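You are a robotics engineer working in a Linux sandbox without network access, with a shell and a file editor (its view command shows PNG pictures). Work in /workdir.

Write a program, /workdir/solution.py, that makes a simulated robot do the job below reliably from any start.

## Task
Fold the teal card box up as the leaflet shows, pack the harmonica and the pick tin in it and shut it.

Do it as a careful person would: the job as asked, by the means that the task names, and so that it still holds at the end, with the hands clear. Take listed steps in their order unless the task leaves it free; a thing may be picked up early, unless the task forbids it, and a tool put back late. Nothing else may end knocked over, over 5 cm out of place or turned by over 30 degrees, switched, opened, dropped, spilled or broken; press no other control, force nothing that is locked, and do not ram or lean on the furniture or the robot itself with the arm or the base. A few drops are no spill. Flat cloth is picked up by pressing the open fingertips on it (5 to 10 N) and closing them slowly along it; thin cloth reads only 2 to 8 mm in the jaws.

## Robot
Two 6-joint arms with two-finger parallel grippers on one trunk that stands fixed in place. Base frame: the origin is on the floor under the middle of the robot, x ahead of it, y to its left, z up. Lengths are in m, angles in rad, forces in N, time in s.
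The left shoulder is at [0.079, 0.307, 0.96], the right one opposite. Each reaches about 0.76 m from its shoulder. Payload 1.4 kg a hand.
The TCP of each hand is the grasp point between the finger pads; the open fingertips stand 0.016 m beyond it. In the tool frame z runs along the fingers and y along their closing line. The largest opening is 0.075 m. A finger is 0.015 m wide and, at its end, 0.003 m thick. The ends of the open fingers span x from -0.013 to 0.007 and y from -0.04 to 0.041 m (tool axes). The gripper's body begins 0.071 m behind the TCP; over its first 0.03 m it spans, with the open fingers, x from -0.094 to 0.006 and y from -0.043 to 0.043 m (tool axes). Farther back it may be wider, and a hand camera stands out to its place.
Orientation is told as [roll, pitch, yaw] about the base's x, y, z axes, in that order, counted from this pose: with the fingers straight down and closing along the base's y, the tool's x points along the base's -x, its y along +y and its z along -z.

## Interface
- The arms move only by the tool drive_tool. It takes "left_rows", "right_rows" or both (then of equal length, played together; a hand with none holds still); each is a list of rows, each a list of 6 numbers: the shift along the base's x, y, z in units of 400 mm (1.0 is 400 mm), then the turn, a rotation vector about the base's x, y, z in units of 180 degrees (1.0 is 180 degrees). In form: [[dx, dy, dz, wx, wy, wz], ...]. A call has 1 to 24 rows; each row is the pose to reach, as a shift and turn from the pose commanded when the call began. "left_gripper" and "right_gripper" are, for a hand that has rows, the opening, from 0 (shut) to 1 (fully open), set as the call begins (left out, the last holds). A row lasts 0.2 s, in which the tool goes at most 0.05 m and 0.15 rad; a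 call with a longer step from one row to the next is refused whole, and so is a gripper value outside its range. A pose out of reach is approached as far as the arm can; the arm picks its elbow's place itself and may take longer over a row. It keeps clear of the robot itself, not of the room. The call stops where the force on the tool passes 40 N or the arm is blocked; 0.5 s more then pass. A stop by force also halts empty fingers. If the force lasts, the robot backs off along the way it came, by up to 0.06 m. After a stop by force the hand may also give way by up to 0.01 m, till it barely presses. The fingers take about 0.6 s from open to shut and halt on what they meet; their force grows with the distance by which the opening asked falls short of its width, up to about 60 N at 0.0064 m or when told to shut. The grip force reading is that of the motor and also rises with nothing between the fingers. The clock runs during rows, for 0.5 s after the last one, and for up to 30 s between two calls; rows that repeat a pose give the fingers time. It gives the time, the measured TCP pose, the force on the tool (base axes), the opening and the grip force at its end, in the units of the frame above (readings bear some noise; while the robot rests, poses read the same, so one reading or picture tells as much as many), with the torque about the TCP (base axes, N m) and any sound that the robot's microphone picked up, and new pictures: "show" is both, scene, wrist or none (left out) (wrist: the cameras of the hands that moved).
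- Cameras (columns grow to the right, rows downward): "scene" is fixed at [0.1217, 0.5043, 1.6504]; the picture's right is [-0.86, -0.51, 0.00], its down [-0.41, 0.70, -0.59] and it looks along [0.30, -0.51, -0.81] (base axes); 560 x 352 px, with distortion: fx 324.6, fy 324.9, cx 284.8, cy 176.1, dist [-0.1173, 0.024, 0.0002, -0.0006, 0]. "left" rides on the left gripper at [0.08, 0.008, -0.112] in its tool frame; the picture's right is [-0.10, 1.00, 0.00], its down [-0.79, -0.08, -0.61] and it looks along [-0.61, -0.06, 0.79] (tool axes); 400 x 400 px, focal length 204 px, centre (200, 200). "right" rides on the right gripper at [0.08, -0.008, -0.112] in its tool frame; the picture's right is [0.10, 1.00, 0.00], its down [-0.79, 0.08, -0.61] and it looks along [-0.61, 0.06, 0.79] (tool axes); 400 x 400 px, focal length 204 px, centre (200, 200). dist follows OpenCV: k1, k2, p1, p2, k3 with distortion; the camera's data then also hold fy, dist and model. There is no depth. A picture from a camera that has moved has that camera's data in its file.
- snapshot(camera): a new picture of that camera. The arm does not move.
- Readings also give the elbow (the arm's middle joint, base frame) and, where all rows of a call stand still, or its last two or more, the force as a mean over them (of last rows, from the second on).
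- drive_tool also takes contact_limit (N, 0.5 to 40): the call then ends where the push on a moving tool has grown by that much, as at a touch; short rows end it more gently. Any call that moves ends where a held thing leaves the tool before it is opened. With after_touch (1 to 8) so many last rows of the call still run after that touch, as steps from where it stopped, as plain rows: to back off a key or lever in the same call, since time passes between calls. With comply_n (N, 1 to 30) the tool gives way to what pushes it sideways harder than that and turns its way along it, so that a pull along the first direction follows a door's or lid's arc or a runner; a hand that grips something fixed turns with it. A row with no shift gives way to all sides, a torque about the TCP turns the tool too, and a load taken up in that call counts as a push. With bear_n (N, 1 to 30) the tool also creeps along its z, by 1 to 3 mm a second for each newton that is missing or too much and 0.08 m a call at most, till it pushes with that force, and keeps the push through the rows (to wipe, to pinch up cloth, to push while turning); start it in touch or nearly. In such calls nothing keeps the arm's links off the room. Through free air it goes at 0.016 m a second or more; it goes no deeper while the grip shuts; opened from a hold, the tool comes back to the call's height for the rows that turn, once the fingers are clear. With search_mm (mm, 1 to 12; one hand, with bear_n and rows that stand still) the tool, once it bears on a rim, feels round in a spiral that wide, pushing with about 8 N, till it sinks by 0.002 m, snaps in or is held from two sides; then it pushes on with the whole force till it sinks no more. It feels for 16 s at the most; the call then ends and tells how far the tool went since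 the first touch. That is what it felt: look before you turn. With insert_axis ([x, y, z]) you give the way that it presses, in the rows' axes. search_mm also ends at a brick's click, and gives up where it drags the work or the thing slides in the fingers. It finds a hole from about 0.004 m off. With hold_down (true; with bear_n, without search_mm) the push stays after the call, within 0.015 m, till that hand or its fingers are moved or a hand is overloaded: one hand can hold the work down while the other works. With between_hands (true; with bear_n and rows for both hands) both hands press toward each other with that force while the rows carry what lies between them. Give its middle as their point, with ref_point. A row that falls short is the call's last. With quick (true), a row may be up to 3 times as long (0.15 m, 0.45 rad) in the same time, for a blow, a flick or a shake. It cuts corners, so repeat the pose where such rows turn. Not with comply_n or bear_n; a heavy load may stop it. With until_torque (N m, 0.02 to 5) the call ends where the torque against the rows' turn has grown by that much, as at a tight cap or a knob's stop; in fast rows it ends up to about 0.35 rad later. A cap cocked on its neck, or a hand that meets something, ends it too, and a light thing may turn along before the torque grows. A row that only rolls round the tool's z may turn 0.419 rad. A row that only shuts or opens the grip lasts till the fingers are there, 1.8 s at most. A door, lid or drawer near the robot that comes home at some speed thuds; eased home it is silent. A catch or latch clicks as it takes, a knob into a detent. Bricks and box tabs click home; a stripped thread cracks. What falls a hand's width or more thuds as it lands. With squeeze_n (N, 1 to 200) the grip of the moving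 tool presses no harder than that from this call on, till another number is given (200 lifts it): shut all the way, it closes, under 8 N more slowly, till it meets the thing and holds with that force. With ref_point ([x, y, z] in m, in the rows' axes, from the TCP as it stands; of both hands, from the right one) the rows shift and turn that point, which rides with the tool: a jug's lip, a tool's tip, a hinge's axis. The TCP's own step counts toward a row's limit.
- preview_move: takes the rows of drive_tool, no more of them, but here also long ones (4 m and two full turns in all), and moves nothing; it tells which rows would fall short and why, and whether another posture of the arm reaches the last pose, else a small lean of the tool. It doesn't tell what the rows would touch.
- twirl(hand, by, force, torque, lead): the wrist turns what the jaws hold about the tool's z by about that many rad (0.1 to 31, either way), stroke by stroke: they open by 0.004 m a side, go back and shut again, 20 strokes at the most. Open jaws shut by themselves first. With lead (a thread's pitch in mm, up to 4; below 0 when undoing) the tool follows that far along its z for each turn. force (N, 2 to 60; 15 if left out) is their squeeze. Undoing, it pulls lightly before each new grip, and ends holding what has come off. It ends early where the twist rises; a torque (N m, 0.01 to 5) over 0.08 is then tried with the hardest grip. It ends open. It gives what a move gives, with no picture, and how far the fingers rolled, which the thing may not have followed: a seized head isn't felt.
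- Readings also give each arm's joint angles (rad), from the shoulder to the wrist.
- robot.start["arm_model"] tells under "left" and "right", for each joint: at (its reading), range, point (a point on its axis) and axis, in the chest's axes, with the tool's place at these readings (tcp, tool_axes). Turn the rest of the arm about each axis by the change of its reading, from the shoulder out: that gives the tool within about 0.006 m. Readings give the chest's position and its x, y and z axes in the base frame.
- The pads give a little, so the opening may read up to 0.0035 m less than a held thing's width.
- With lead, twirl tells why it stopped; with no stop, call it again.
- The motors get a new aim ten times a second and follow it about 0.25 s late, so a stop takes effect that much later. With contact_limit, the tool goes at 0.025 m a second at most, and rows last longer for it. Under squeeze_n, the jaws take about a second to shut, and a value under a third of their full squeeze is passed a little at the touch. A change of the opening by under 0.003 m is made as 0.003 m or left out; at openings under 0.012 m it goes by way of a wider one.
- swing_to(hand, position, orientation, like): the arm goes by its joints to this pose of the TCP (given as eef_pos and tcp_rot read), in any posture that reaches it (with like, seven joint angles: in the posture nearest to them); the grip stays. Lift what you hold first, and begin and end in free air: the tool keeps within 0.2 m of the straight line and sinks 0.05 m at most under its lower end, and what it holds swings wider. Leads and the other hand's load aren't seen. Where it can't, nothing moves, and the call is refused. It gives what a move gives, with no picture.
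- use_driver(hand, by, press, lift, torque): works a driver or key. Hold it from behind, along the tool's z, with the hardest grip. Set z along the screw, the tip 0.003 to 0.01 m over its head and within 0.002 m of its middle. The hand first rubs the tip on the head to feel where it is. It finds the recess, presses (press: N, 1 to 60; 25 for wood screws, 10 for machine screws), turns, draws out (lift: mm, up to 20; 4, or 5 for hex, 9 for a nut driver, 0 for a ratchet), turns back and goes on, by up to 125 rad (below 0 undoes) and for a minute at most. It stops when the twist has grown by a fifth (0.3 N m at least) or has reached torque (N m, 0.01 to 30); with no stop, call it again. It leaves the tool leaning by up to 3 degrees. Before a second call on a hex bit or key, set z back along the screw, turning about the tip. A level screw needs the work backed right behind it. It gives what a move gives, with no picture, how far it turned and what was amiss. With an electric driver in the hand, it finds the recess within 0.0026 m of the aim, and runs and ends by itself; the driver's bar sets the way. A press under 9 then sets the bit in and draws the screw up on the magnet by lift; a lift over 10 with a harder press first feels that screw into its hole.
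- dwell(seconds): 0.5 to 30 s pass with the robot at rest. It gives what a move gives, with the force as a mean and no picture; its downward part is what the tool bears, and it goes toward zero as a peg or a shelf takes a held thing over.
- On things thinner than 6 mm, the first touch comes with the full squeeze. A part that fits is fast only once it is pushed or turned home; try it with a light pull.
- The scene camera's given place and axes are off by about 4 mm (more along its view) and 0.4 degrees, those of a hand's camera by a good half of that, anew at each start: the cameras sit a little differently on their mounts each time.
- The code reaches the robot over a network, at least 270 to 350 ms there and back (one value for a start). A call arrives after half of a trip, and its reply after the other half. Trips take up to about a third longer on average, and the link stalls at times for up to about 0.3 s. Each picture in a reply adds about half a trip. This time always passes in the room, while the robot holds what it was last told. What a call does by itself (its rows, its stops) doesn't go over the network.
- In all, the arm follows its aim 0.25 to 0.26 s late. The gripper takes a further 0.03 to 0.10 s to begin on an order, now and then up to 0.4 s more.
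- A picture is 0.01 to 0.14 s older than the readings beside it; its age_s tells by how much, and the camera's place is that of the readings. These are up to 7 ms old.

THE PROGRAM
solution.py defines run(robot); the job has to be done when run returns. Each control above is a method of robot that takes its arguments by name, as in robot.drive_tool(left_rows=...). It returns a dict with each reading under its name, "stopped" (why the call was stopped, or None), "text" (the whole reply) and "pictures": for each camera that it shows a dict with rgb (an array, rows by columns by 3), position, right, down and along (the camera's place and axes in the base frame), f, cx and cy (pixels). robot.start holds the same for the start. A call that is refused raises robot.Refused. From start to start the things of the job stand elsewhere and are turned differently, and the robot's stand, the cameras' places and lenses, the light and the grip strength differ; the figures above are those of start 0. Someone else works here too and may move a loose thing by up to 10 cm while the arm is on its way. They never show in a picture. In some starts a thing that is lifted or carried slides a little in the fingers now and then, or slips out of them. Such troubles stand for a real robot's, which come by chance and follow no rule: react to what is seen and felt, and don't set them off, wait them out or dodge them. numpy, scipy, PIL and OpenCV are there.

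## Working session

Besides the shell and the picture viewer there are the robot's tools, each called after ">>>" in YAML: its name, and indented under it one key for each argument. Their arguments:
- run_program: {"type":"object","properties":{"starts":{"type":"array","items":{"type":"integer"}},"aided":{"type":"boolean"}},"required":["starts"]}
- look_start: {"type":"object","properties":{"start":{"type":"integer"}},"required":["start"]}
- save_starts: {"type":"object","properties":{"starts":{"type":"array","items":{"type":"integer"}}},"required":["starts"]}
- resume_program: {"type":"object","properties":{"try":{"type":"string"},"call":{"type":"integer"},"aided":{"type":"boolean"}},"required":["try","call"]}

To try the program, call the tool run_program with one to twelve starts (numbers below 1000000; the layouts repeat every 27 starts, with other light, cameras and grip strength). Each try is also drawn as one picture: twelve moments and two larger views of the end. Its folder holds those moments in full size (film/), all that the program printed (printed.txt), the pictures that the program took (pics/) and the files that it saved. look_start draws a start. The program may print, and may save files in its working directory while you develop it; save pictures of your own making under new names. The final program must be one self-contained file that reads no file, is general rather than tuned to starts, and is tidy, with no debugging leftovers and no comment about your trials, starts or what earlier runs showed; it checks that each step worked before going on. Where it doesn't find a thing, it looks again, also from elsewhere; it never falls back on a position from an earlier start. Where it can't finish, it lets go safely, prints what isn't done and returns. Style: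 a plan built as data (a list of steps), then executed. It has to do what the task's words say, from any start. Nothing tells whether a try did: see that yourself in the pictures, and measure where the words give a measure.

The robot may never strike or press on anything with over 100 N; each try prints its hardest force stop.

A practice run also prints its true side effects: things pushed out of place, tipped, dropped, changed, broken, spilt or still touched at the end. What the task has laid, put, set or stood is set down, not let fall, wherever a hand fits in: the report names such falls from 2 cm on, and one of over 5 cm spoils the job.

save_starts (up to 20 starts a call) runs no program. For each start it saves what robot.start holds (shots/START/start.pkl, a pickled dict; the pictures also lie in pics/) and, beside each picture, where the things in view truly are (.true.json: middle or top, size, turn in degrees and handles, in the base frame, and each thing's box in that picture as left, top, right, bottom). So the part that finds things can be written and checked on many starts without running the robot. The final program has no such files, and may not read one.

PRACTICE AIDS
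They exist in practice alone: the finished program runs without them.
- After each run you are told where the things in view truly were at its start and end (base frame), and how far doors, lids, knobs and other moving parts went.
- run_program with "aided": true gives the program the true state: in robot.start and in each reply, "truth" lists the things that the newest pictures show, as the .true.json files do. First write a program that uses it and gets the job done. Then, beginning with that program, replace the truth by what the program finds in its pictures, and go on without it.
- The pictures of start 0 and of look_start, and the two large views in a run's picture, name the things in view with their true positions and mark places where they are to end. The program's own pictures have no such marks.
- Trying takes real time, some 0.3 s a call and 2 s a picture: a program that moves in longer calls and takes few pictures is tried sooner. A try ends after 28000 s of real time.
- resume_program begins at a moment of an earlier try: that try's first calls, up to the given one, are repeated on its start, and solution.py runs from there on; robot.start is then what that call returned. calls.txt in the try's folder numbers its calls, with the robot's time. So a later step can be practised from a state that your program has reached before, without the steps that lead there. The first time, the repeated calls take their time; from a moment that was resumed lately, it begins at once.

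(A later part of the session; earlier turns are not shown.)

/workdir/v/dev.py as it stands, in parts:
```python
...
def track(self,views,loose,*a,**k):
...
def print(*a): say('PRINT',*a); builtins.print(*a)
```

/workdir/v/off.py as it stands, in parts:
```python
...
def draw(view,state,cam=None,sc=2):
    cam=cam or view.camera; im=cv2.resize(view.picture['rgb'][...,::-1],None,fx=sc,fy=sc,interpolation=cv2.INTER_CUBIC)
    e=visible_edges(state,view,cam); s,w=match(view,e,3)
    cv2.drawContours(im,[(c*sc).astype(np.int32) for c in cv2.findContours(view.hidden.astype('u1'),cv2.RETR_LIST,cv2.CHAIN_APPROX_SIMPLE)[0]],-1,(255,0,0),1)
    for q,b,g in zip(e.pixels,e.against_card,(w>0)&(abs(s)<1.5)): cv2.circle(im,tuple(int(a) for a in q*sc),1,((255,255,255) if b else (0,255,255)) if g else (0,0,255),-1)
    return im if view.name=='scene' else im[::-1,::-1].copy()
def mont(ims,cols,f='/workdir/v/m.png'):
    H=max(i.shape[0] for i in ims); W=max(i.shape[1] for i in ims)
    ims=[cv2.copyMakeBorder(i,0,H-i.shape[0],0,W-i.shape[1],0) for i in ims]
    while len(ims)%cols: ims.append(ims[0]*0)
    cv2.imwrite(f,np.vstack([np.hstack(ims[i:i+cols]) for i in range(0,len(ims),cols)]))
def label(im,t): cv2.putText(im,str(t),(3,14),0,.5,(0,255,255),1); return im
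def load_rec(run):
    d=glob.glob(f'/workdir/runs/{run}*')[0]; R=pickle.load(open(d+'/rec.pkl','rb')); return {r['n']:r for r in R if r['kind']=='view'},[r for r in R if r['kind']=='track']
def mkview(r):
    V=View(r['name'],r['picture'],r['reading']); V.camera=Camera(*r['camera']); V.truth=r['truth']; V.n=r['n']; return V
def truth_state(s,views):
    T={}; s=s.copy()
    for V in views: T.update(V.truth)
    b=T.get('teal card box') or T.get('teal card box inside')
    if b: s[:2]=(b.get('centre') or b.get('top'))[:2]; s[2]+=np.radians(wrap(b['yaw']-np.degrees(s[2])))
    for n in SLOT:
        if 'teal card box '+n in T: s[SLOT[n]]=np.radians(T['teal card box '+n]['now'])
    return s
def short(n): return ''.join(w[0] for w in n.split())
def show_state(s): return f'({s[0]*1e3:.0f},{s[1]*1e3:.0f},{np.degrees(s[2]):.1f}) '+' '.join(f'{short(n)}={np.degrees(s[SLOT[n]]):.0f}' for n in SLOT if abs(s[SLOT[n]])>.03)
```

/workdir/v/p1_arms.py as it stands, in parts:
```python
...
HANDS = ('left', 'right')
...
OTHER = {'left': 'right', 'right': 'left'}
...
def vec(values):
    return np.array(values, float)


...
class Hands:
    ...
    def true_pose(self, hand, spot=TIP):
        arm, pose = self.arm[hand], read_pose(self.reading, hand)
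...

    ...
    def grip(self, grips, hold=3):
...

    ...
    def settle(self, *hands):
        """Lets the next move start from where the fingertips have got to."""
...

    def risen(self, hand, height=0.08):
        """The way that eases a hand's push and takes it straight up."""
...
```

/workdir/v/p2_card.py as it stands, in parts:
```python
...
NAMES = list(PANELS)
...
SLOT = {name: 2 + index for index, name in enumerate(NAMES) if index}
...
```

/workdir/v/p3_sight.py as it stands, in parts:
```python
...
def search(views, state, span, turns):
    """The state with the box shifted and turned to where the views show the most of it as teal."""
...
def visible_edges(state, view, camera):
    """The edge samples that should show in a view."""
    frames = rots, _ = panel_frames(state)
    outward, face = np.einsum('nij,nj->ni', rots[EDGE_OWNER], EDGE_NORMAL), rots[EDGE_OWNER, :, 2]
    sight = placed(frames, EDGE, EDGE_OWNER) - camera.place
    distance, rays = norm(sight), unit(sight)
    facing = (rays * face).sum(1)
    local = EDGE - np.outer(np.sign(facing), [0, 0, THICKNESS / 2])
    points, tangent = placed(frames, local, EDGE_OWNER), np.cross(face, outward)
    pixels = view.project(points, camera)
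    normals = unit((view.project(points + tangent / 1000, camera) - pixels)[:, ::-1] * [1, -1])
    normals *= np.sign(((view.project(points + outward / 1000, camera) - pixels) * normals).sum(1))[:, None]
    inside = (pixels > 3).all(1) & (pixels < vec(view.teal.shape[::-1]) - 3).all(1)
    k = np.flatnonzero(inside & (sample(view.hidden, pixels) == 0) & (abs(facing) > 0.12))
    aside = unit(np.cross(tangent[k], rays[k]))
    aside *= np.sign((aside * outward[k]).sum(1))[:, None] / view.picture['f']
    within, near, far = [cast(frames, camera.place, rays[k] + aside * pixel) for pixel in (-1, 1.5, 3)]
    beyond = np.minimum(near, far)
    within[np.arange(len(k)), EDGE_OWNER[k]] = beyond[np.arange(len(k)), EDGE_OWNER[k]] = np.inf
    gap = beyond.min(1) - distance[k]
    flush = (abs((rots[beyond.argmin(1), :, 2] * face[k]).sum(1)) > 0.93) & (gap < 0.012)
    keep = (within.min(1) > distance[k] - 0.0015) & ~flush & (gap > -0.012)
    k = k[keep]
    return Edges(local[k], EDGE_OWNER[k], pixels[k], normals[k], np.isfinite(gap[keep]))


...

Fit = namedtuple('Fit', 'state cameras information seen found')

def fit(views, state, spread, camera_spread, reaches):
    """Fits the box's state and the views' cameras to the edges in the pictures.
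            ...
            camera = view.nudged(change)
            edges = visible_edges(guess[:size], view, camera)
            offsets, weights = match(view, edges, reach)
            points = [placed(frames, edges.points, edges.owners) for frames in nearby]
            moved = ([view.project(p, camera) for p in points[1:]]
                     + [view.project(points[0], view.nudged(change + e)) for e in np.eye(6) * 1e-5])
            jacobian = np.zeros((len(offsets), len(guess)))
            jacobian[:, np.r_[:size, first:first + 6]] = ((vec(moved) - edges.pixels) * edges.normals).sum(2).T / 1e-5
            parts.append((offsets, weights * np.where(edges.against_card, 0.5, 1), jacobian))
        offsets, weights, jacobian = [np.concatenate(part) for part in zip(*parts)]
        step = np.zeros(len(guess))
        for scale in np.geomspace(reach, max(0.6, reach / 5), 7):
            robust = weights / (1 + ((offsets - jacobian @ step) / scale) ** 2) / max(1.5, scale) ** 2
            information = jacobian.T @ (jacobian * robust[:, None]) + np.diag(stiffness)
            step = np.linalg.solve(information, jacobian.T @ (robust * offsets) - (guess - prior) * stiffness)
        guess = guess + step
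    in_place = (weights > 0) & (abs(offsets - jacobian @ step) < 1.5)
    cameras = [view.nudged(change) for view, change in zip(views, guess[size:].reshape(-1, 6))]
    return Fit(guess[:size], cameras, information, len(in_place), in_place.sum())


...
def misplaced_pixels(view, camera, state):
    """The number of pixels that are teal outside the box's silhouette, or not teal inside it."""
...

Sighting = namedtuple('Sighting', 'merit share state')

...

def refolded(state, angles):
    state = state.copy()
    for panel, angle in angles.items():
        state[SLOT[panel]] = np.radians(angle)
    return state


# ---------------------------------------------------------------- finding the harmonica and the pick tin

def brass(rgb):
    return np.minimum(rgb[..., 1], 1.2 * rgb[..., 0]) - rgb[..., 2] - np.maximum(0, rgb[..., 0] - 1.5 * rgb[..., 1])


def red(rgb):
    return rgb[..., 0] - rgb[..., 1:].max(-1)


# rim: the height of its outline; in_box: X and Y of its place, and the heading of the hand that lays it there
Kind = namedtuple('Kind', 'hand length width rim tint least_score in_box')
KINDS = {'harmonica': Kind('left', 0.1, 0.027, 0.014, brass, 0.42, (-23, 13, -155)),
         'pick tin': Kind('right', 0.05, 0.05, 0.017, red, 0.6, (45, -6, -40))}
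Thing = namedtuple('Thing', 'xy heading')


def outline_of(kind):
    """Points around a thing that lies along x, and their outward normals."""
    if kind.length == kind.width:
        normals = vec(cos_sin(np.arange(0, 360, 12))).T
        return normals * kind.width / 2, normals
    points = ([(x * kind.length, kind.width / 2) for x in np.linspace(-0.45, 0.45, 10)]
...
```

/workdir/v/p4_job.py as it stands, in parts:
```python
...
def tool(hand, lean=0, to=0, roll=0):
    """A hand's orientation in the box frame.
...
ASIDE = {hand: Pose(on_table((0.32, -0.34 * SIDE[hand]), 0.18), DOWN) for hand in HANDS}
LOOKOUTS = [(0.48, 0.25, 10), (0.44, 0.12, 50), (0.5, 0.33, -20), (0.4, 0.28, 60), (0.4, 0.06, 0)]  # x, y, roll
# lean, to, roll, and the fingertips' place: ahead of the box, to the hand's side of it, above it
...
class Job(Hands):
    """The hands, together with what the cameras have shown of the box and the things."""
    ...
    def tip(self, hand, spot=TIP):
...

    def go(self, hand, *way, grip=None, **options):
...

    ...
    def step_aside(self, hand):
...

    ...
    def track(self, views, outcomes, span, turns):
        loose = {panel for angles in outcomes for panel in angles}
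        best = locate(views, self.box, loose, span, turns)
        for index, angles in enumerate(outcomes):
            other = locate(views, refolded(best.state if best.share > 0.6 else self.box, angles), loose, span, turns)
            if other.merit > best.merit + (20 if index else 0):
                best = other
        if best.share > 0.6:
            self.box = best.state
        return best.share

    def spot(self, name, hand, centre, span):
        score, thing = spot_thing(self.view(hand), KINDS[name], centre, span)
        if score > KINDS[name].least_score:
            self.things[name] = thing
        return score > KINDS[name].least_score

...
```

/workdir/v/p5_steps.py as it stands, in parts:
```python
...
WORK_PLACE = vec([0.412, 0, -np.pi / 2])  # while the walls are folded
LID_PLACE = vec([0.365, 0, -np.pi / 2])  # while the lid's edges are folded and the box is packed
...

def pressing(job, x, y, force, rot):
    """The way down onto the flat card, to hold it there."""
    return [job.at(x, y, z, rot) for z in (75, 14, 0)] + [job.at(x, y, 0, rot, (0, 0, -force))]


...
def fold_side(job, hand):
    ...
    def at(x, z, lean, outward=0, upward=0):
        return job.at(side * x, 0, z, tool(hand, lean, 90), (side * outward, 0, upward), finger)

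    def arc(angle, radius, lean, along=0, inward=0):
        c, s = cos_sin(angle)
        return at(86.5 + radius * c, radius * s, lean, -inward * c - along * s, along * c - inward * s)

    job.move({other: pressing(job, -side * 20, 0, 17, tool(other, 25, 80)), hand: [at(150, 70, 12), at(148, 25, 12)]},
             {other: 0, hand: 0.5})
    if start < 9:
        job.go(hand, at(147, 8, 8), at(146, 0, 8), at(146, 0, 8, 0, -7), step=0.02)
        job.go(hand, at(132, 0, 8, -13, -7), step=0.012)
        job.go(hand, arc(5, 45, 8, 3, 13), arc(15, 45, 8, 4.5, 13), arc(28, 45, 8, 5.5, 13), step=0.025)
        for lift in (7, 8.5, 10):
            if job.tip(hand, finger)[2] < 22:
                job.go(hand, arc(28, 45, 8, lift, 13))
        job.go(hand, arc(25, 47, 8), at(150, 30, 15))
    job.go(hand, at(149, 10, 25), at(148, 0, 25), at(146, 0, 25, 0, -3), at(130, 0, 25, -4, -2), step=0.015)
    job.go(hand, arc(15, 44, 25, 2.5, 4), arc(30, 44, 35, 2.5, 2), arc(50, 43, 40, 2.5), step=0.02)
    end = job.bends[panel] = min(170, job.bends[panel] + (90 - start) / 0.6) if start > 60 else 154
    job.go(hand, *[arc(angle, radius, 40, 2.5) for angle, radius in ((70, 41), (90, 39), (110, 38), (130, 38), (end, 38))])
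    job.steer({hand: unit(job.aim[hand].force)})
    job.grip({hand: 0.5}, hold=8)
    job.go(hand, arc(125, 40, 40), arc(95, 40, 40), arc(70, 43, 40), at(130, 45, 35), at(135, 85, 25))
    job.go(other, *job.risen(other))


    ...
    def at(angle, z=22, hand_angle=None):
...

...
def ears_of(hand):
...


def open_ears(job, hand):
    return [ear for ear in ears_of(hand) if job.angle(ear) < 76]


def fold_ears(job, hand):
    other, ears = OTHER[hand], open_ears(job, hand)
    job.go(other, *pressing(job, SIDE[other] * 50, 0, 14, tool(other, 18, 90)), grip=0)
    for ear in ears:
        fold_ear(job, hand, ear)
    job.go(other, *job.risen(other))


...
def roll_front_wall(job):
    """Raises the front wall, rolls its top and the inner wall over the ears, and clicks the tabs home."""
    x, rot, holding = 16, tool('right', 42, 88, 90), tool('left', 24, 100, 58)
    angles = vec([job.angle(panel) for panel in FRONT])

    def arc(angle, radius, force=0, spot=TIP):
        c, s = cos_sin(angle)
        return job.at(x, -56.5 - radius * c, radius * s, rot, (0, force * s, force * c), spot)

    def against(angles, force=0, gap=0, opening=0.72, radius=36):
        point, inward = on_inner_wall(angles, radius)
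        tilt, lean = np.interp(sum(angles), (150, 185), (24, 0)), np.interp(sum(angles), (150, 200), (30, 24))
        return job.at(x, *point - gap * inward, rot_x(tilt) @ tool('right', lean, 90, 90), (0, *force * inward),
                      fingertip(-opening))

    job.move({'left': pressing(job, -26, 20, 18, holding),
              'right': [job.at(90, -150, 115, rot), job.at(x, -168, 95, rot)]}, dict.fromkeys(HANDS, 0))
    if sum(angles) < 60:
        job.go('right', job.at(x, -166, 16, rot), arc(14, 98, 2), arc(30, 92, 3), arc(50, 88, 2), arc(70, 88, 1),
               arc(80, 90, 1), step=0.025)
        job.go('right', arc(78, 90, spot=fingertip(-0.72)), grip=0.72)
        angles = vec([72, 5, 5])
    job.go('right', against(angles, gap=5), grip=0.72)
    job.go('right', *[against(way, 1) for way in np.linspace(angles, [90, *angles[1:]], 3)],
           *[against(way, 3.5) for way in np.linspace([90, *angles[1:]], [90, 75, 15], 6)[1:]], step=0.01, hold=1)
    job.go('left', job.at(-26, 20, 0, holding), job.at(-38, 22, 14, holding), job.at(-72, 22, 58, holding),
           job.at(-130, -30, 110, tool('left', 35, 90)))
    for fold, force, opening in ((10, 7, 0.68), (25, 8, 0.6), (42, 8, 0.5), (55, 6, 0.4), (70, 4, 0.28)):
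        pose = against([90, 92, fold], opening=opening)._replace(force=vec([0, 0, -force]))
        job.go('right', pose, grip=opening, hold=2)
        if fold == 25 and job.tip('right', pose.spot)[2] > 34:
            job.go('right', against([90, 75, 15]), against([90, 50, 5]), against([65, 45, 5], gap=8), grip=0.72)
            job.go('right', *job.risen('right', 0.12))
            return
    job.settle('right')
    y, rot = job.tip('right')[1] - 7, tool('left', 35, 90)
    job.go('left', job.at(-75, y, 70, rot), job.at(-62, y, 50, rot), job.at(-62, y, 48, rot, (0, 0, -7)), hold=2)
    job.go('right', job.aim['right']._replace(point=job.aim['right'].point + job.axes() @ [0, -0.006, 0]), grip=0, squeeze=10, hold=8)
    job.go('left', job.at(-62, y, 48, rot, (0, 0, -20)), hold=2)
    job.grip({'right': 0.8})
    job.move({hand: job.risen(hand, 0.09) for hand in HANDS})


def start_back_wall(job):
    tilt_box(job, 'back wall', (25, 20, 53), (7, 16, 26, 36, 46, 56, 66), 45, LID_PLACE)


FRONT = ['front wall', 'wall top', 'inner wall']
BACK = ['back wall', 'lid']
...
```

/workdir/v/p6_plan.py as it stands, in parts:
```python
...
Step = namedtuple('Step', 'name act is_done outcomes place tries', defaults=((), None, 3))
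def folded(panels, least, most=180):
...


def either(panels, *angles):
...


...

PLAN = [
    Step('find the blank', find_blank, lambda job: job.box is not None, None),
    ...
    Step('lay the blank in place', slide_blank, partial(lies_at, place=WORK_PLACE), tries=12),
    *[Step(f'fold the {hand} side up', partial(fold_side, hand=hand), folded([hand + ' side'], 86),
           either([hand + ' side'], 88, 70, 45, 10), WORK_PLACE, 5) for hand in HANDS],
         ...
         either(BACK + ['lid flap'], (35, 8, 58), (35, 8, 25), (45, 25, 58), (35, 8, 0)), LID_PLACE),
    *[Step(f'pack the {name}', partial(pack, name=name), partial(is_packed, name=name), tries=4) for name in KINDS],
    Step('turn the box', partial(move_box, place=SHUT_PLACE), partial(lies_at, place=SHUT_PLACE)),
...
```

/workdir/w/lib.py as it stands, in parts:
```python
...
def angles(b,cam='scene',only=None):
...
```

```bash
cd /workdir/v; cat > t2.py <<'EOF'
exec(open('/workdir/v/off.py').read())
V,T=load_rec(sys.argv[1]); ims=[]
print([(i,t['step'][9:20]) for i,t in enumerate(T)])
for i in map(int,sys.argv[2:]):
    t=T[i]; views=[mkview(V[n]) for n in t['ns']]; s=truth_state(t['prior'],views); s[:3]=t['result'][:3]
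    for s in (s,t['result']):
        r=fit(views,s,np.r_[.01,.01,.05,np.full(14,.03)],(.0016,.006),(10,5,3,2))
        print(i,t['step'],show_state(s),'\n   ',show_state(r.state),r.found,r.seen,[misplaced_pixels(v,c,r.state) for v,c in zip(views,r.cameras)])
        for v,c in zip(views,r.cameras): ims.append(label(draw(v,r.state,c,3)[450:1050,150:1050],f'{i} {v.name}'))
mont(ims,2)
EOF
python3 t2.py 069_start13 13
```

```text
[(0, ' pick tin a'), (1, 'lank in pla'), (2, 'lank in pla'), (3, 'lank in pla'), (4, 'lank in pla'), (5, 'lank in pla'), (6, 'lank in pla'), (7, 'lank in pla'), (8, 'left side u'), (9, 'left side u'), (10, 'right side '), (11, 'right side '), (12, 'right side '), (13, 'left ears i'), (14, 'left ears i'), (15, 'right ears '), (16, ' front wall')]
13 fold the left ears in (417,11,267.6) rs=89 ls=85 rfe=-19 lfe=84 rbe=-19 lbe=85 
    (417,11,267.7) rs=88 ls=84 rfe=-19 lfe=86 rbe=-19 lbe=86 930 977 [np.uint64(2515), np.uint64(2322)]
13 fold the left ears in (417,11,267.6) rs=87 ls=84 rfe=-19 lfe=87 rbe=-16 lbe=45 
    (417,11,267.7) rs=87 ls=84 rfe=-19 lfe=87 rbe=-18 lbe=45 877 942 [np.uint64(2515), np.uint64(2531)]
```

View /workdir/v/m.png

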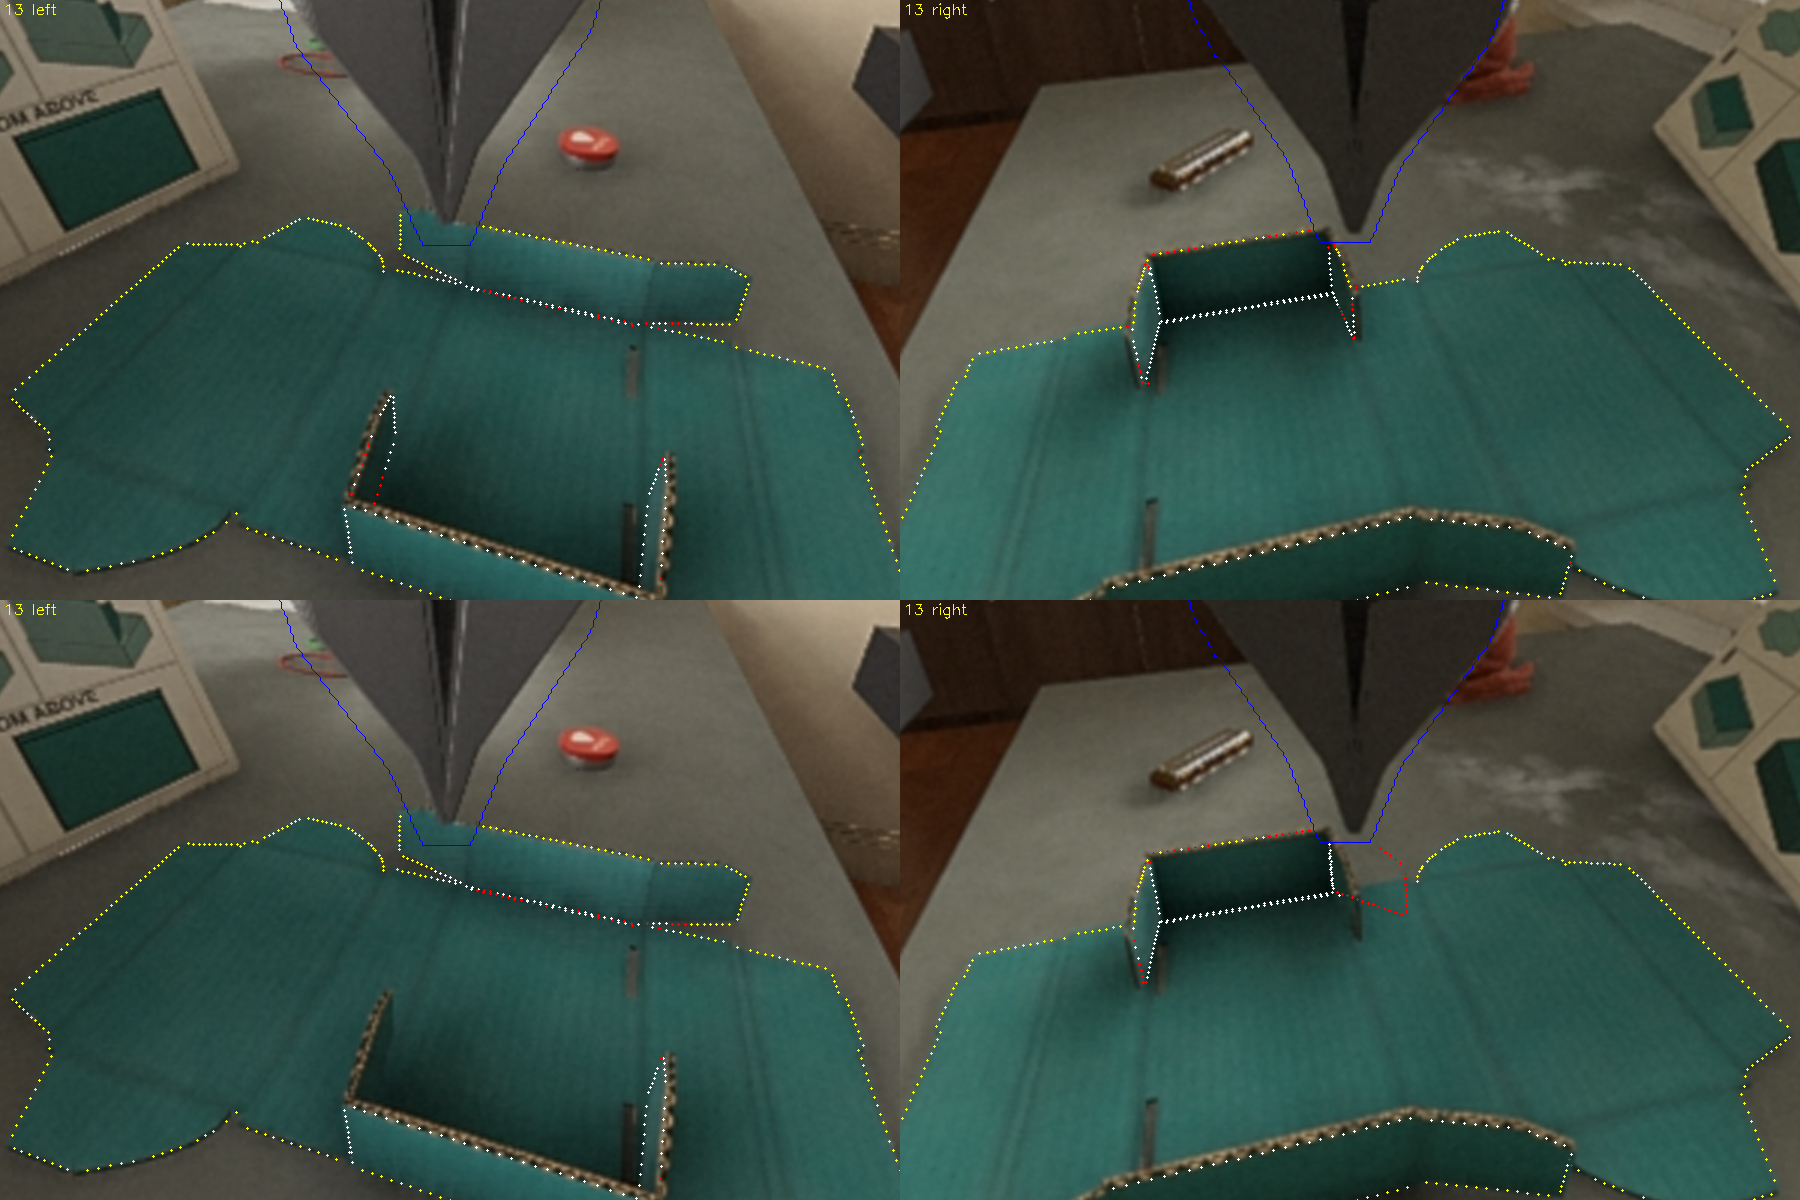

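```bash
cd /workdir/v; cat > t4.py <<'EOF'
exec(open('/workdir/v/off.py').read())
V,T=load_rec(sys.argv[1])
for i in map(int,sys.argv[2:]):
    t=T[i]; views=[mkview(V[n]) for n in t['ns']]; tr=truth_state(t['prior'],views); print('TRUE',show_state(tr))
    _loc=locate
    def locate(views,s,*a):
        r=_loc(views,s,*a); print('  ',show_state(s),'->',show_state(r.state),f'{r.merit:.0f} {r.share:.2f}'); return r
    job=Job.__new__(Job); job.box=t['prior'].copy(); job.track(views,t['loose'],*t['args'][0]); locate=_loc
EOF
python3 t4.py 069_start13 13; python3 t4.py 069_start6 7
```

```text
TRUE (427,9,268.0) rs=89 ls=85 rfe=-19 lfe=84 rbe=-19 lbe=85
   (417,11,268.3) rs=87 ls=86 rfe=-11 lfe=-15 rbe=-3 lbe=-14 -> (417,11,267.8) rs=87 ls=84 rfe=-17 lfe=-3 rbe=-4 72 0.80
   (417,11,267.8) rs=87 ls=84 rfe=-17 lfe=85 rbe=-4 -> (417,11,267.7) rs=87 ls=84 rfe=-19 lfe=87 rbe=-5 282 0.86
   (417,11,267.7) rs=87 ls=84 rfe=-19 lfe=45 rbe=-5 -> (417,11,267.6) rs=87 ls=84 rfe=-19 lfe=46 rbe=-10 172 0.83
   (417,11,267.7) rs=87 ls=84 rfe=-19 rbe=-5 -> (417,11,267.7) rs=87 ls=84 rfe=-19 rbe=-9 87 0.80
   (417,11,267.7) rs=87 ls=84 rfe=-19 lfe=87 rbe=-5 lbe=85 -> (417,11,267.6) rs=87 ls=84 rfe=-19 lfe=87 rbe=-10 lbe=87 458 0.91
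   (417,11,267.6) rs=87 ls=84 rfe=-19 lfe=87 rbe=-10 lbe=45 -> (417,11,267.6) rs=87 ls=84 rfe=-19 lfe=87 rbe=-16 lbe=45 497 0.93
   (417,11,267.6) rs=87 ls=84 rfe=-19 lfe=87 rbe=-16 -> (417,11,267.7) rs=87 ls=84 rfe=-19 lfe=87 rbe=-18 426 0.91
TRUE (423,0,268.0) rs=80 ls=95 lfe=-42 lbe=-41 iw=2
   (421,-11,267.8) ls=94 rfe=2 lfe=3 rbe=4 iw=2 -> (421,-3,268.4) rs=23 ls=94 rfe=3 lfe=3 rbe=4 iw=2 -311 0.75
   (421,-3,268.4) rs=88 ls=94 rfe=3 lfe=3 rbe=4 iw=2 -> (421,-3,268.4) rs=78 ls=94 lfe=3 iw=2 274 0.83
   (421,-3,268.4) rs=70 ls=94 lfe=3 iw=2 -> (421,-3,268.4) rs=78 ls=94 lfe=3 iw=2 209 0.81
   (421,-3,268.4) rs=45 ls=94 lfe=3 iw=2 -> (421,-3,268.4) rs=51 ls=94 lfe=3 iw=2 -136 0.74
   (421,-3,268.4) rs=10 ls=94 lfe=3 iw=2 -> (421,-3,268.4) rs=25 ls=94 lfe=3 iw=2 -322 0.75
```

```bash
cd /workdir/v; python3 - <<'EOF'
s=open('p3_sight.py').read()
s=s.replace(", 0.5, 1), jacobian))",", 0.5, 1), jacobian, edges.owners))").replace("offsets, weights, jacobian =","offsets, weights, jacobian, owners =")
s=s.replace("    return Fit(guess[:size], cameras, information, len(in_place), in_place.sum())","""    seen, found = [np.bincount(chosen, minlength=len(NAMES)) for chosen in (owners, owners[in_place])]
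    doubtful = [name for index, name in enumerate(NAMES) if index and 2 * found[index] < seen[index] - 6]
    return Fit(guess[:size], cameras, information, seen.sum(), found.sum(), doubtful)""")
s=s.replace("'state cameras information seen found'","'state cameras information seen found doubtful'")
s=s.replace("""should show
    and those that were found in place.""","""should show
    and those that were found in place, and names the panels whose edges were mostly missed.""")
a=s.index("Sighting = namedtuple"); b=s.index("# ---------------------------------------------------------------- finding the harm")
s=s[:a]+'''def refolded(state, angles):
    state = state.copy()
    for panel, angle in angles.items():
        state[SLOT[panel]] = np.radians(angle)
    return state


def recognise(views, before, outcomes, span, turns):
    """The best fit of the box after a step, whose outcomes are sets of angles, the likeliest first."""
    def judged(state, loose):
        spread = np.r_[0.01, 0.01, 0.05, [0.1 if name in loose else 0.04 for name in SLOT]]
        result = fit(views, state, spread, (0.0016, 0.006), (10, 7, 5, 3, 2))
        wrong = sum(misplaced_pixels(view, camera, result.state) for view, camera in zip(views, result.cameras))
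        return 3 * result.found - 2 * result.seen - wrong / 20, result

    tried = [judged(search(views, refolded(before, angles), span, turns), angles) for angles in [*outcomes, {}]]
    merit, best = max([(tried[0][0] + 20, tried[0][1]), *tried], key=lambda pair: pair[0])
    for _ in range(4):
        merit, best = judged(best.state, best.doubtful)
        rivals = [judged(refolded(best.state, {panel: angle}), [panel])
                  for panel in best.doubtful[:3] for angle in range(-35, 110, 20)]
        rivals = [rival for rival in rivals if rival[0] > merit + 20]
        if not rivals:
            break
        merit, best = max(rivals, key=lambda pair: pair[0])
    return best


'''+s[b:]
open('p3_sight.py','w').write(s)
s=open('p4_job.py').read()
a=s.index("        loose = {panel for"); b=s.index("    def spot(")
s=s[:a]+'''        result = recognise(views, self.box, outcomes, span, turns)
        share = result.found / max(result.seen, 100)
        if share > 0.75:
            self.box = result.state
        return share

'''+s[b:]
s=s.replace("LOOKOUTS = [(0.48, 0.25, 10), (0.44, 0.12, 50), (0.5, 0.33, -20), (0.4, 0.28, 60), (0.4, 0.06, 0)]","LOOKOUTS = [(0.41, 0.24, 10), (0.49, 0.22, 0), (0.4, 0.3, 50), (0.36, 0.15, -20), (0.4, 0.06, 0)]")
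open('p4_job.py','w').write(s)
EOF
cat > t4.py <<'EOF'
exec(open('/workdir/v/off.py').read())
def outs(step):
    h='left' if 'left' in step else 'right'
    if 'side' in step: return [{h+' side':86,h+' front ear':-12,h+' back ear':-12}]
    if 'ears' in step: return [{h+' front ear':85,h+' back ear':85}]
    if 'start the front' in step: return [{'front wall':24}]
    return []
for run in sys.argv[1:]:
    V,T=load_rec(run); last=None
    for i,t in enumerate(T):
        if 'fold' not in t['step'] and 'start' not in t['step']: continue
        views=[mkview(V[n]) for n in t['ns']]; tr=truth_state(t['prior'],views); t0=time.time(); s=t['prior'].copy()
        if last is not None: s[3:]=last[3:]
        r=recognise(views,s,outs(t['step']),.05,range(-12,13,3)); d=r.state-tr; last=r.state
        print(run,i,t['step'][:22],show_state(tr),f'  || err',*[f'{short(n)}{np.degrees(d[SLOT[n]]):+.0f}' for n in SLOT if abs(d[SLOT[n]])>.06],f'share {r.found/r.seen:.2f}',r.doubtful,f'{time.time()-t0:.1f}s')
EOF
python3 t4.py 069_start0 069_start6 069_start13 069_start16
```

```text
069_start0 4 fold the left side up (417,-12,265.0) ls=84 lfe=-7 lbe=-7   || err share 0.98 [] 0.8s
069_start0 5 fold the left side up (418,-12,265.0) ls=88 lfe=-15 lbe=-15 iw=2   || err share 0.99 [] 0.9s
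069_start0 6 fold the right side up (418,-4,265.0) rs=51 ls=87 lfe=-15 lbe=-15 iw=2   || err rs+17 rfe-4 rbe-8 share 0.89 [] 0.9s
069_start0 7 fold the right side up (418,-4,265.0) rs=86 ls=87 rfe=-12 lfe=-15 rbe=-12 lbe=-15 iw=2   || err share 0.99 [] 0.7s
069_start0 8 fold the right side up (418,-4,266.0) rs=94 ls=87 rfe=-39 lfe=-15 rbe=-39 lbe=-15 lf=-2   || err share 0.98 [] 0.8s
069_start0 9 fold the left ears in (417,-3,267.0) rs=93 ls=84 rfe=-39 lfe=83 rbe=-39 lbe=84   || err share 0.98 [] 0.8s
069_start0 10 fold the right ears in (416,-2,266.0) rs=78 ls=84 rfe=83 lfe=83 rbe=-25 lbe=84 iw=2   || err share 0.96 [] 2.6s
069_start0 11 fold the right ears in (416,-2,266.0) rs=79 ls=84 rfe=83 lfe=83 rbe=-26 lbe=84 iw=3   || err share 0.96 [] 0.9s
069_start0 12 fold the right ears in (416,-2,266.0) rs=79 ls=84 rfe=83 lfe=83 rbe=-26 lbe=84 iw=3   || err share 0.97 [] 1.3s
069_start6 4 fold the left side up (422,-7,268.0) ls=81   || err rbe+4 share 0.98 [] 0.8s
069_start6 5 fold the left side up (423,-7,268.0) ls=93 lfe=-38 lbe=-38   || err rbe+4 share 0.99 [] 0.8s
069_start6 6 fold the left side up (423,-7,268.0) ls=95 lfe=-42 lbe=-41 iw=2   || err share 0.98 [] 1.0s
069_start6 7 fold the right side up (423,0,268.0) rs=80 ls=95 lfe=-42 lbe=-41 iw=2   || err share 0.94 [] 0.9s
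069_start6 8 fold the right side up (423,0,268.0) rs=93 ls=95 rfe=-39 lfe=-42 rbe=-39 lbe=-41 iw=2   || err share 0.97 [] 0.8s
069_start6 9 fold the right side up (423,0,268.0) rs=93 ls=95 rfe=-39 lfe=-42 rbe=-39 lbe=-41   || err iw+4 share 0.97 [] 0.8s
069_start6 10 fold the right side up (423,0,268.0) rs=93 ls=95 rfe=-39 lfe=-42 rbe=-39 lbe=-41 iw=2   || err share 0.97 [] 0.8s
069_start13 8 fold the left side up (427,-2,268.0) ls=82 iw=2   || err share 0.97 [] 1.1s
069_start13 9 fold the left side up (427,-2,268.0) ls=88 lfe=-14 lbe=-14 iw=2   || err rbe+4 share 0.98 [] 1.5s
069_start13 10 fold the right side up (427,8,268.0) rs=17 ls=87 lfe=-14 lbe=-14   || err share 0.99 [] 0.9s
069_start13 11 fold the right side up (427,8,268.0) rs=84 ls=87 rfe=-5 lfe=-14 rbe=-5 lbe=-14   || err share 0.96 [] 0.9s
069_start13 12 fold the right side up (427,8,268.0) rs=89 ls=87 rfe=-19 lfe=-14 rbe=-19 lbe=-14   || err share 0.97 [] 0.9s
069_start13 13 fold the left ears in (427,9,268.0) rs=89 ls=85 rfe=-19 lfe=84 rbe=-19 lbe=85   || err share 0.95 [] 1.0s
069_start13 14 fold the left ears in (427,9,268.0) rs=89 ls=76 rfe=-19 lfe=84 rbe=-19 lbe=87   || err share 0.95 [] 1.0s
069_start13 15 fold the right ears in (427,9,268.0) rs=86 ls=78 rfe=84 lfe=84 rbe=84 lbe=75   || err share 0.95 [] 1.0s
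069_start13 16 start the front wall (421,-1,-90.0) rs=85 ls=79 rfe=83 lfe=84 rbe=84 lbe=75 fw=24   || err rfe+3 share 0.96 [] 0.9s
069_start16 2 fold the left side up (414,-11,273.0) ls=81   || err share 0.98 [] 0.6s
069_start16 3 fold the left side up (414,-11,273.0) ls=94 lfe=-40 lbe=-40   || err share 0.95 [] 0.7s
069_start16 4 fold the right side up (415,-10,273.0) rs=84 ls=94 rfe=-4 lfe=-40 rbe=-4 lbe=-39 iw=2   || err share 0.93 [] 0.9s
069_start16 5 fold the right side up (415,-10,273.0) rs=89 ls=94 rfe=-20 lfe=-40 rbe=-20 lbe=-39   || err share 0.96 [] 0.9s
069_start16 6 fold the left ears in (415,-10,273.0) rs=89 ls=83 rfe=-20 lfe=-40 rbe=-20 lbe=-40 iw=2   || err share 0.96 [] 0.9s
069_start16 7 fold the left ears in (415,-10,273.0) rs=89 ls=83 rfe=-20 lfe=-40 rbe=-20 lbe=-40 iw=2   || err share 0.96 [] 0.9s
069_start16 8 fold the right ears in (413,-11,272.0) rs=86 ls=83 rfe=83 lfe=-40 rbe=83 lbe=-40 iw=3   || err share 0.95 [] 1.0s
069_start16 9 start the front wall (407,3,-89.0) rs=87 ls=83 rfe=83 lfe=-42 rbe=83 lbe=-40 fw=17 iw=3   || err share 0.93 [] 1.0s
```

```bash
cd /workdir; v/L 069_start13 . 150 | sed -n '/\[103\]/,/\[122\]/p;/\[136\]/,/\[152\]/p'; v/L 069_start0 . 150 | sed -n '/\[106\]/,/\[122\]/p';  v/L 069_start6 . 150 | sed -n '/\[120\]/,/\[139\]/p'
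```

```text
== [103] fold the left side up (real 293s)
#104 189s l -147,1,29 aim -148,-0,25 f 0,0,0 w38.0 | r 24,-3,-1 aim 20,-0,0 f 0,0,-17 w0.0 | 
#105 191s l -148,-4,-5 aim -146,-0,0 f 0,0,-7 w38.0 | 
#106 193s l -127,-3,-4 aim -132,-0,0 f 13,0,-7 w38.9 | 
#107 195s l -119,-1,16 aim -126,-0,21 f 14,-0,-1 w38.9 | 
#108 196s l -60,-1,33 aim -126,-0,21 f 15,0,0 w38.0 | 
#109 198s l -152,-2,27 aim -150,-0,30 f 0,0,0 w38.0 | 
#110 200s l -124,-5,-1 aim -130,0,0 f 4,-0,-2 w38.0 | 
#111 202s l -113,-4,27 aim -114,0,33 f 2,0,2 w38.3 | 
#112 204s l -62,-3,18 aim -52,-0,17 f 1,-0,-2 w38.0 | 
#113 205s l -61,-3,17 aim -52,-0,17 f 2,-0,-4 w38.0 | 
#114 207s l -61,-3,17 aim -52,-0,17 f 3,-0,-6 w38.0 | 
#115 208s l -61,-3,16 aim -52,-0,17 f 3,-0,-7 w38.0 | 
#116 209s l -60,-3,15 aim -52,-0,17 f 4,-0,-8 w38.0 | 
#117 212s l -60,-3,15 aim -52,-0,17 f 4,-0,-8 w38.0 | 
#118 214s l -135,-0,82 aim -135,0,85 f 0,0,0 w38.0 | 
#119 216s r 20,-1,79 aim 20,-0,80 f 0,0,0 w0.0 | 
#120 220s l -93,27,178 aim -91,27,180 f 0,0,0 w0.0 | r 89,34,176 aim 89,33,180 f 0,0,0 w0.0 | 
   TRUE (427,-2,268.0) ls=82  
   err (-10.6,1.0,-0.7) rbe+3 [1.1s] share 0.97
== [122] fold the left side up (real 344s)
== [136] fold the right side up (real 394s)
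#137 255s l -23,-2,-4 aim -20,-0,0 f 0,0,-17 w0.0 | r 148,-1,28 aim 148,-0,25 f 0,0,0 w38.0 | 
#138 257s r 149,-4,-1 aim 146,0,0 f 0,0,-7 w38.0 | 
#139 259s r 126,-2,-0 aim 132,-0,0 f -13,-0,-7 w38.9 | 
#140 261s r 114,-1,16 aim 126,-0,21 f -14,-0,-1 w38.9 | 
#141 262s r 111,-1,20 aim 126,-0,21 f -15,0,0 w38.9 | 
#142 263s r 104,-0,32 aim 126,-0,21 f -15,0,1 w38.9 | 
#143 265s r 152,-0,27 aim 150,0,30 f 0,0,0 w38.0 | 
#144 267s r 117,-2,3 aim 130,0,0 f -4,0,-2 w38.0 | 
#145 269s r 106,1,39 aim 114,0,33 f -2,0,2 w38.0 | 
#146 271s r 56,-5,11 aim 52,-0,17 f -1,0,-2 w38.0 | 
#147 274s r 55,-5,11 aim 52,-0,17 f -1,0,-2 w38.0 | 
#148 276s r 136,-3,83 aim 135,0,85 f 0,0,0 w38.0 | 
#149 278s l -21,-1,76 aim -20,-0,80 f 0,0,0 w0.0 | 
#150 281s l -91,26,177 aim -91,26,180 f 0,0,0 w0.0 | r 91,36,177 aim 88,34,180 f 0,0,0 w0.0 | 
   TRUE (427,8,268.0) rs=17 ls=87 lfe=-14 lbe=-14  
   err (-10.0,2.2,0.1) rfe+3 [1.7s] share 0.98
== [152] fold the right side up (real 441s)
== [106] fold the right side up (real 296s)
#107 189s l -26,-2,-3 aim -20,0,0 f 0,0,-17 w0.0 | r 146,1,28 aim 148,-0,25 f 0,0,0 w38.1 | 
#108 191s r 146,-0,1 aim 146,-0,0 f 0,0,-7 w37.8 | 
#109 193s r 128,1,2 aim 132,-0,0 f -13,-0,-7 w39.1 | 
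#110 194s r 120,2,15 aim 126,-0,21 f -14,0,-1 w39.1 | 
#111 195s r 114,2,22 aim 126,-0,21 f -15,0,0 w39.1 | 
#112 197s r 151,0,27 aim 150,-0,30 f 0,0,0 w38.1 | 
#113 199s r 121,-1,3 aim 130,0,0 f -4,0,-2 w38.1 | 
#114 201s r 115,-1,28 aim 114,0,33 f -2,-0,2 w38.1 | 
#115 203s r 77,-0,8 aim 52,-0,17 f -1,0,-2 w38.4 | 
#116 204s r 77,-1,4 aim 52,-0,17 f -2,-0,-4 w38.4 | 
#117 207s r 77,-1,4 aim 52,-0,17 f -2,-0,-4 w38.4 | 
#118 209s r 136,-1,84 aim 135,0,85 f 0,0,0 w38.1 | 
#119 211s l -21,1,77 aim -20,0,80 f 0,0,0 w0.0 | 
#120 214s l -92,23,177 aim -92,22,180 f 0,0,0 w0.0 | r 88,38,176 aim 87,37,180 f 0,0,0 w0.0 | 
   TRUE (418,-4,265.0) rs=51 ls=87 lfe=-15 lbe=-15  
   err (2.4,3.7,0.8) [1.6s] share 0.96
== [122] fold the right side up (real 342s)
== [120] fold the right side up (real 325s)
#121 221s l -24,-1,-2 aim -20,0,0 f 0,0,-17 w0.0 | r 148,1,26 aim 148,0,25 f 0,0,0 w38.0 | 
#122 223s r 148,0,-1 aim 146,0,0 f 0,0,-7 w38.0 | 
#123 225s r 126,1,-0 aim 132,-0,0 f -13,0,-7 w39.2 | 
#124 227s r 117,2,18 aim 126,-0,21 f -14,-0,-1 w39.2 | 
#125 228s r 112,2,26 aim 126,-0,21 f -15,0,0 w39.2 | 
#126 229s r 152,-2,27 aim 150,-0,30 f 0,0,0 w38.0 | 
#127 232s r 120,-2,3 aim 130,-0,0 f -4,0,-2 w38.0 | 
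#128 234s r 113,-2,28 aim 114,-0,33 f -2,-0,2 w38.4 | 
#129 236s r 67,-2,15 aim 52,0,17 f -1,0,-2 w38.0 | 
#130 237s r 66,-2,13 aim 52,0,17 f -2,-0,-4 w38.0 | 
#131 238s r 66,-3,13 aim 52,0,17 f -2,0,-5 w38.0 | 
#132 239s r 66,-3,13 aim 52,0,17 f -3,0,-6 w38.0 | 
#133 240s r 66,-3,13 aim 52,0,17 f -3,0,-7 w38.0 | 
#134 243s r 65,-3,13 aim 52,0,17 f -3,0,-7 w38.0 | 
#135 246s r 136,-2,82 aim 135,0,85 f 0,0,0 w38.0 | 
#136 248s l -20,-1,76 aim -20,0,80 f 0,0,0 w0.0 | 
#137 251s l -90,28,177 aim -91,27,180 f 0,0,0 w0.0 | r 90,33,176 aim 89,33,180 f 0,0,0 w0.0 | 
   TRUE (423,0,268.0) rs=80 ls=95 lfe=-42 lbe=-41  
   err (-2.2,-2.8,0.4) lfe+45 lbe+41 [1.6s] share 0.83
== [139] fold the right side up (real 384s)
```

```bash
cd /workdir/v; python3 - <<'EOF'
s=open('p3_sight.py').read()
s=s.replace("2 * found[index] < seen[index] - 6","3 * found[index] < 2 * seen[index] - 10")
open('p3_sight.py','w').write(s)
s=open('p5_steps.py').read()
s=s.replace("""    if start < 9:
        job.go(hand, at(147, 8, 8), at(146, 0, 8), at(146, 0, 8, 0, -7), step=0.02)
""","""    if start < 9:
        job.go(hand, at(147, 8, 8), at(146, 0, 8), at(146, 0, 8, 0, -7), step=0.02)
        held_at = job.true_pose(other).point
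""").replace("""                job.go(hand, arc(28, 45, 8, lift, 13))
""","""                job.go(hand, arc(28, 45, 8, lift, 13))
        job.box[:2] += (job.true_pose(other).point - held_at)[:2]  # the prying has slid the blank a little
""")
s=s.replace("end = job.bends[panel] = min(170, job.bends[panel] + (90 - start) / 0.6) if start > 60 else 154","end = job.bends[panel] = min(168, job.bends[panel] + (87 - start) / 0.7) if start > 74 else 157")
s=s.replace("x, rot, holding = 16, tool","x, rot, holding = 21, tool").replace("pressing(job, -26, 20, 18, holding)","pressing(job, -32, 20, 18, holding)").replace("job.at(-26, 20, 0, holding), job.at(-38, 22, 14, holding), job.at(-72, 22, 58, holding)","job.at(-32, 20, 0, holding), job.at(-42, 22, 14, holding), job.at(-72, 22, 58, holding)")
a=s.index("    job.settle('right')\n    y, rot = job.tip"); b=s.index("def start_back_wall")
s=s[:a]+'''    job.go('right', against([90, 92, 85], opening=0.14)._replace(force=vec([0, 0, -3])), grip=0, squeeze=10, hold=6)
    job.settle('right')
    job.grip({'right': 0.6})
    job.go('right', *job.risen('right', 0.09))


def press_tabs_home(job):
    """Presses on the wall top until the inner wall's tabs click into their slots."""
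    clicks, rot = job.clicks, tool('left', 12, 90)
    job.step_aside('right')
    for y in (-51, -46, -56):
        job.go('left', job.at(-10, y, 75, rot), job.at(-10, y, 58, rot), job.at(-10, y, 50, rot), grip=0)
        for force in (8, 16, 26):
            if job.clicks == clicks and job.tip('left')[2] > 38:
                job.go('left', job.at(-10, y, 49, rot, (0, 0, -force)), hold=2)
        job.go('left', *job.risen('left', 0.075))
        if job.clicks > clicks:
            break


'''+s[b:]
s=s.replace("    angles = vec([job.angle(panel) for panel in FRONT])\n","    angles, job.clicks = vec([job.angle(panel) for panel in FRONT]), 0\n")
s=s.replace('''"""Raises the front wall, rolls its top and the inner wall over the ears, and clicks the tabs home."""''','''"""Raises the front wall, rolls its top and the inner wall over the ears, and pinches them together."""''')
open('p5_steps.py','w').write(s)
s=open('p6_plan.py').read()
a=s.index("    *[Step(f'fold the {hand} side up'"); b=s.index("    *[Step(f'pack the")
s=s[:a]+'''    *[Step(f'fold the {hand} side up', partial(fold_side, hand=hand), folded([hand + ' side'], 81),
           either([hand + ' side', *ears_of(hand)], (85, -10, -10), (55, 0, 0)), WORK_PLACE, 5) for hand in HANDS],
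    *[Step(f'fold the {hand} ears in', partial(fold_ears, hand=hand), folded(ears_of(hand), SHUT_EAR),
           either(ears_of(hand), (85, 85)), WORK_PLACE) for hand in HANDS],
    Step('start the front wall', start_front_wall, folded(['front wall'], 15), either(FRONT, (24, 1, 1)), WORK_PLACE),
    Step('roll the front wall over', roll_front_wall, is_rolled, ROLLED + UNROLLED, WORK_PLACE, 4),
    Step('click the tabs home', press_tabs_home, lambda job: is_rolled(job) and job.clicks > 0, ROLLED + UNROLLED),
    Step('fold the back wall up', start_back_wall, folded(['back wall'], 18), either(BACK, (23, 5))),
    *[Step(f'fold the {hand} wing', partial(fold_wing, hand=hand), folded([hand + ' lid wing'], 88),
           either([hand + ' lid wing'], 94, 60), LID_PLACE) for hand in HANDS],
    Step('fold the lid flap', fold_flap, folded(['lid flap'], 45),
         either(BACK + ['lid flap'], (35, 8, 58), (35, 8, 20), (45, 25, 58)), LID_PLACE),
'''+s[b:]
s=s.replace("PLAN = [",'''def is_rolled(job):
    return job.angle('front wall') > 83 and sum(map(job.angle, FRONT)) > 250


ROLLED = either(FRONT + ['left side', 'right side', 'left front ear', 'right front ear'], (90, 80, 98, 89, 89, 90, 90))
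UNROLLED = either(FRONT, (52, 53, 57), (52, 50, 30), (52, 45, 5), (45, 5, 5))
PLAN = [''')
open('p6_plan.py','w').write(s)
s=open('p5_steps.py').read()
s=s.replace('''def open_ears(job, hand):
    return [ear for ear in ears_of(hand) if job.angle(ear) < 76]


''','').replace("other, ears = OTHER[hand], open_ears(job, hand)","other, ears = OTHER[hand], [ear for ear in ears_of(hand) if job.angle(ear) < SHUT_EAR]").replace("def pressing(job","SHUT_EAR = 74\n\n\ndef pressing(job")
open('p5_steps.py','w').write(s)
EOF
./mk "tries=4"
```

```text
(no output)
```

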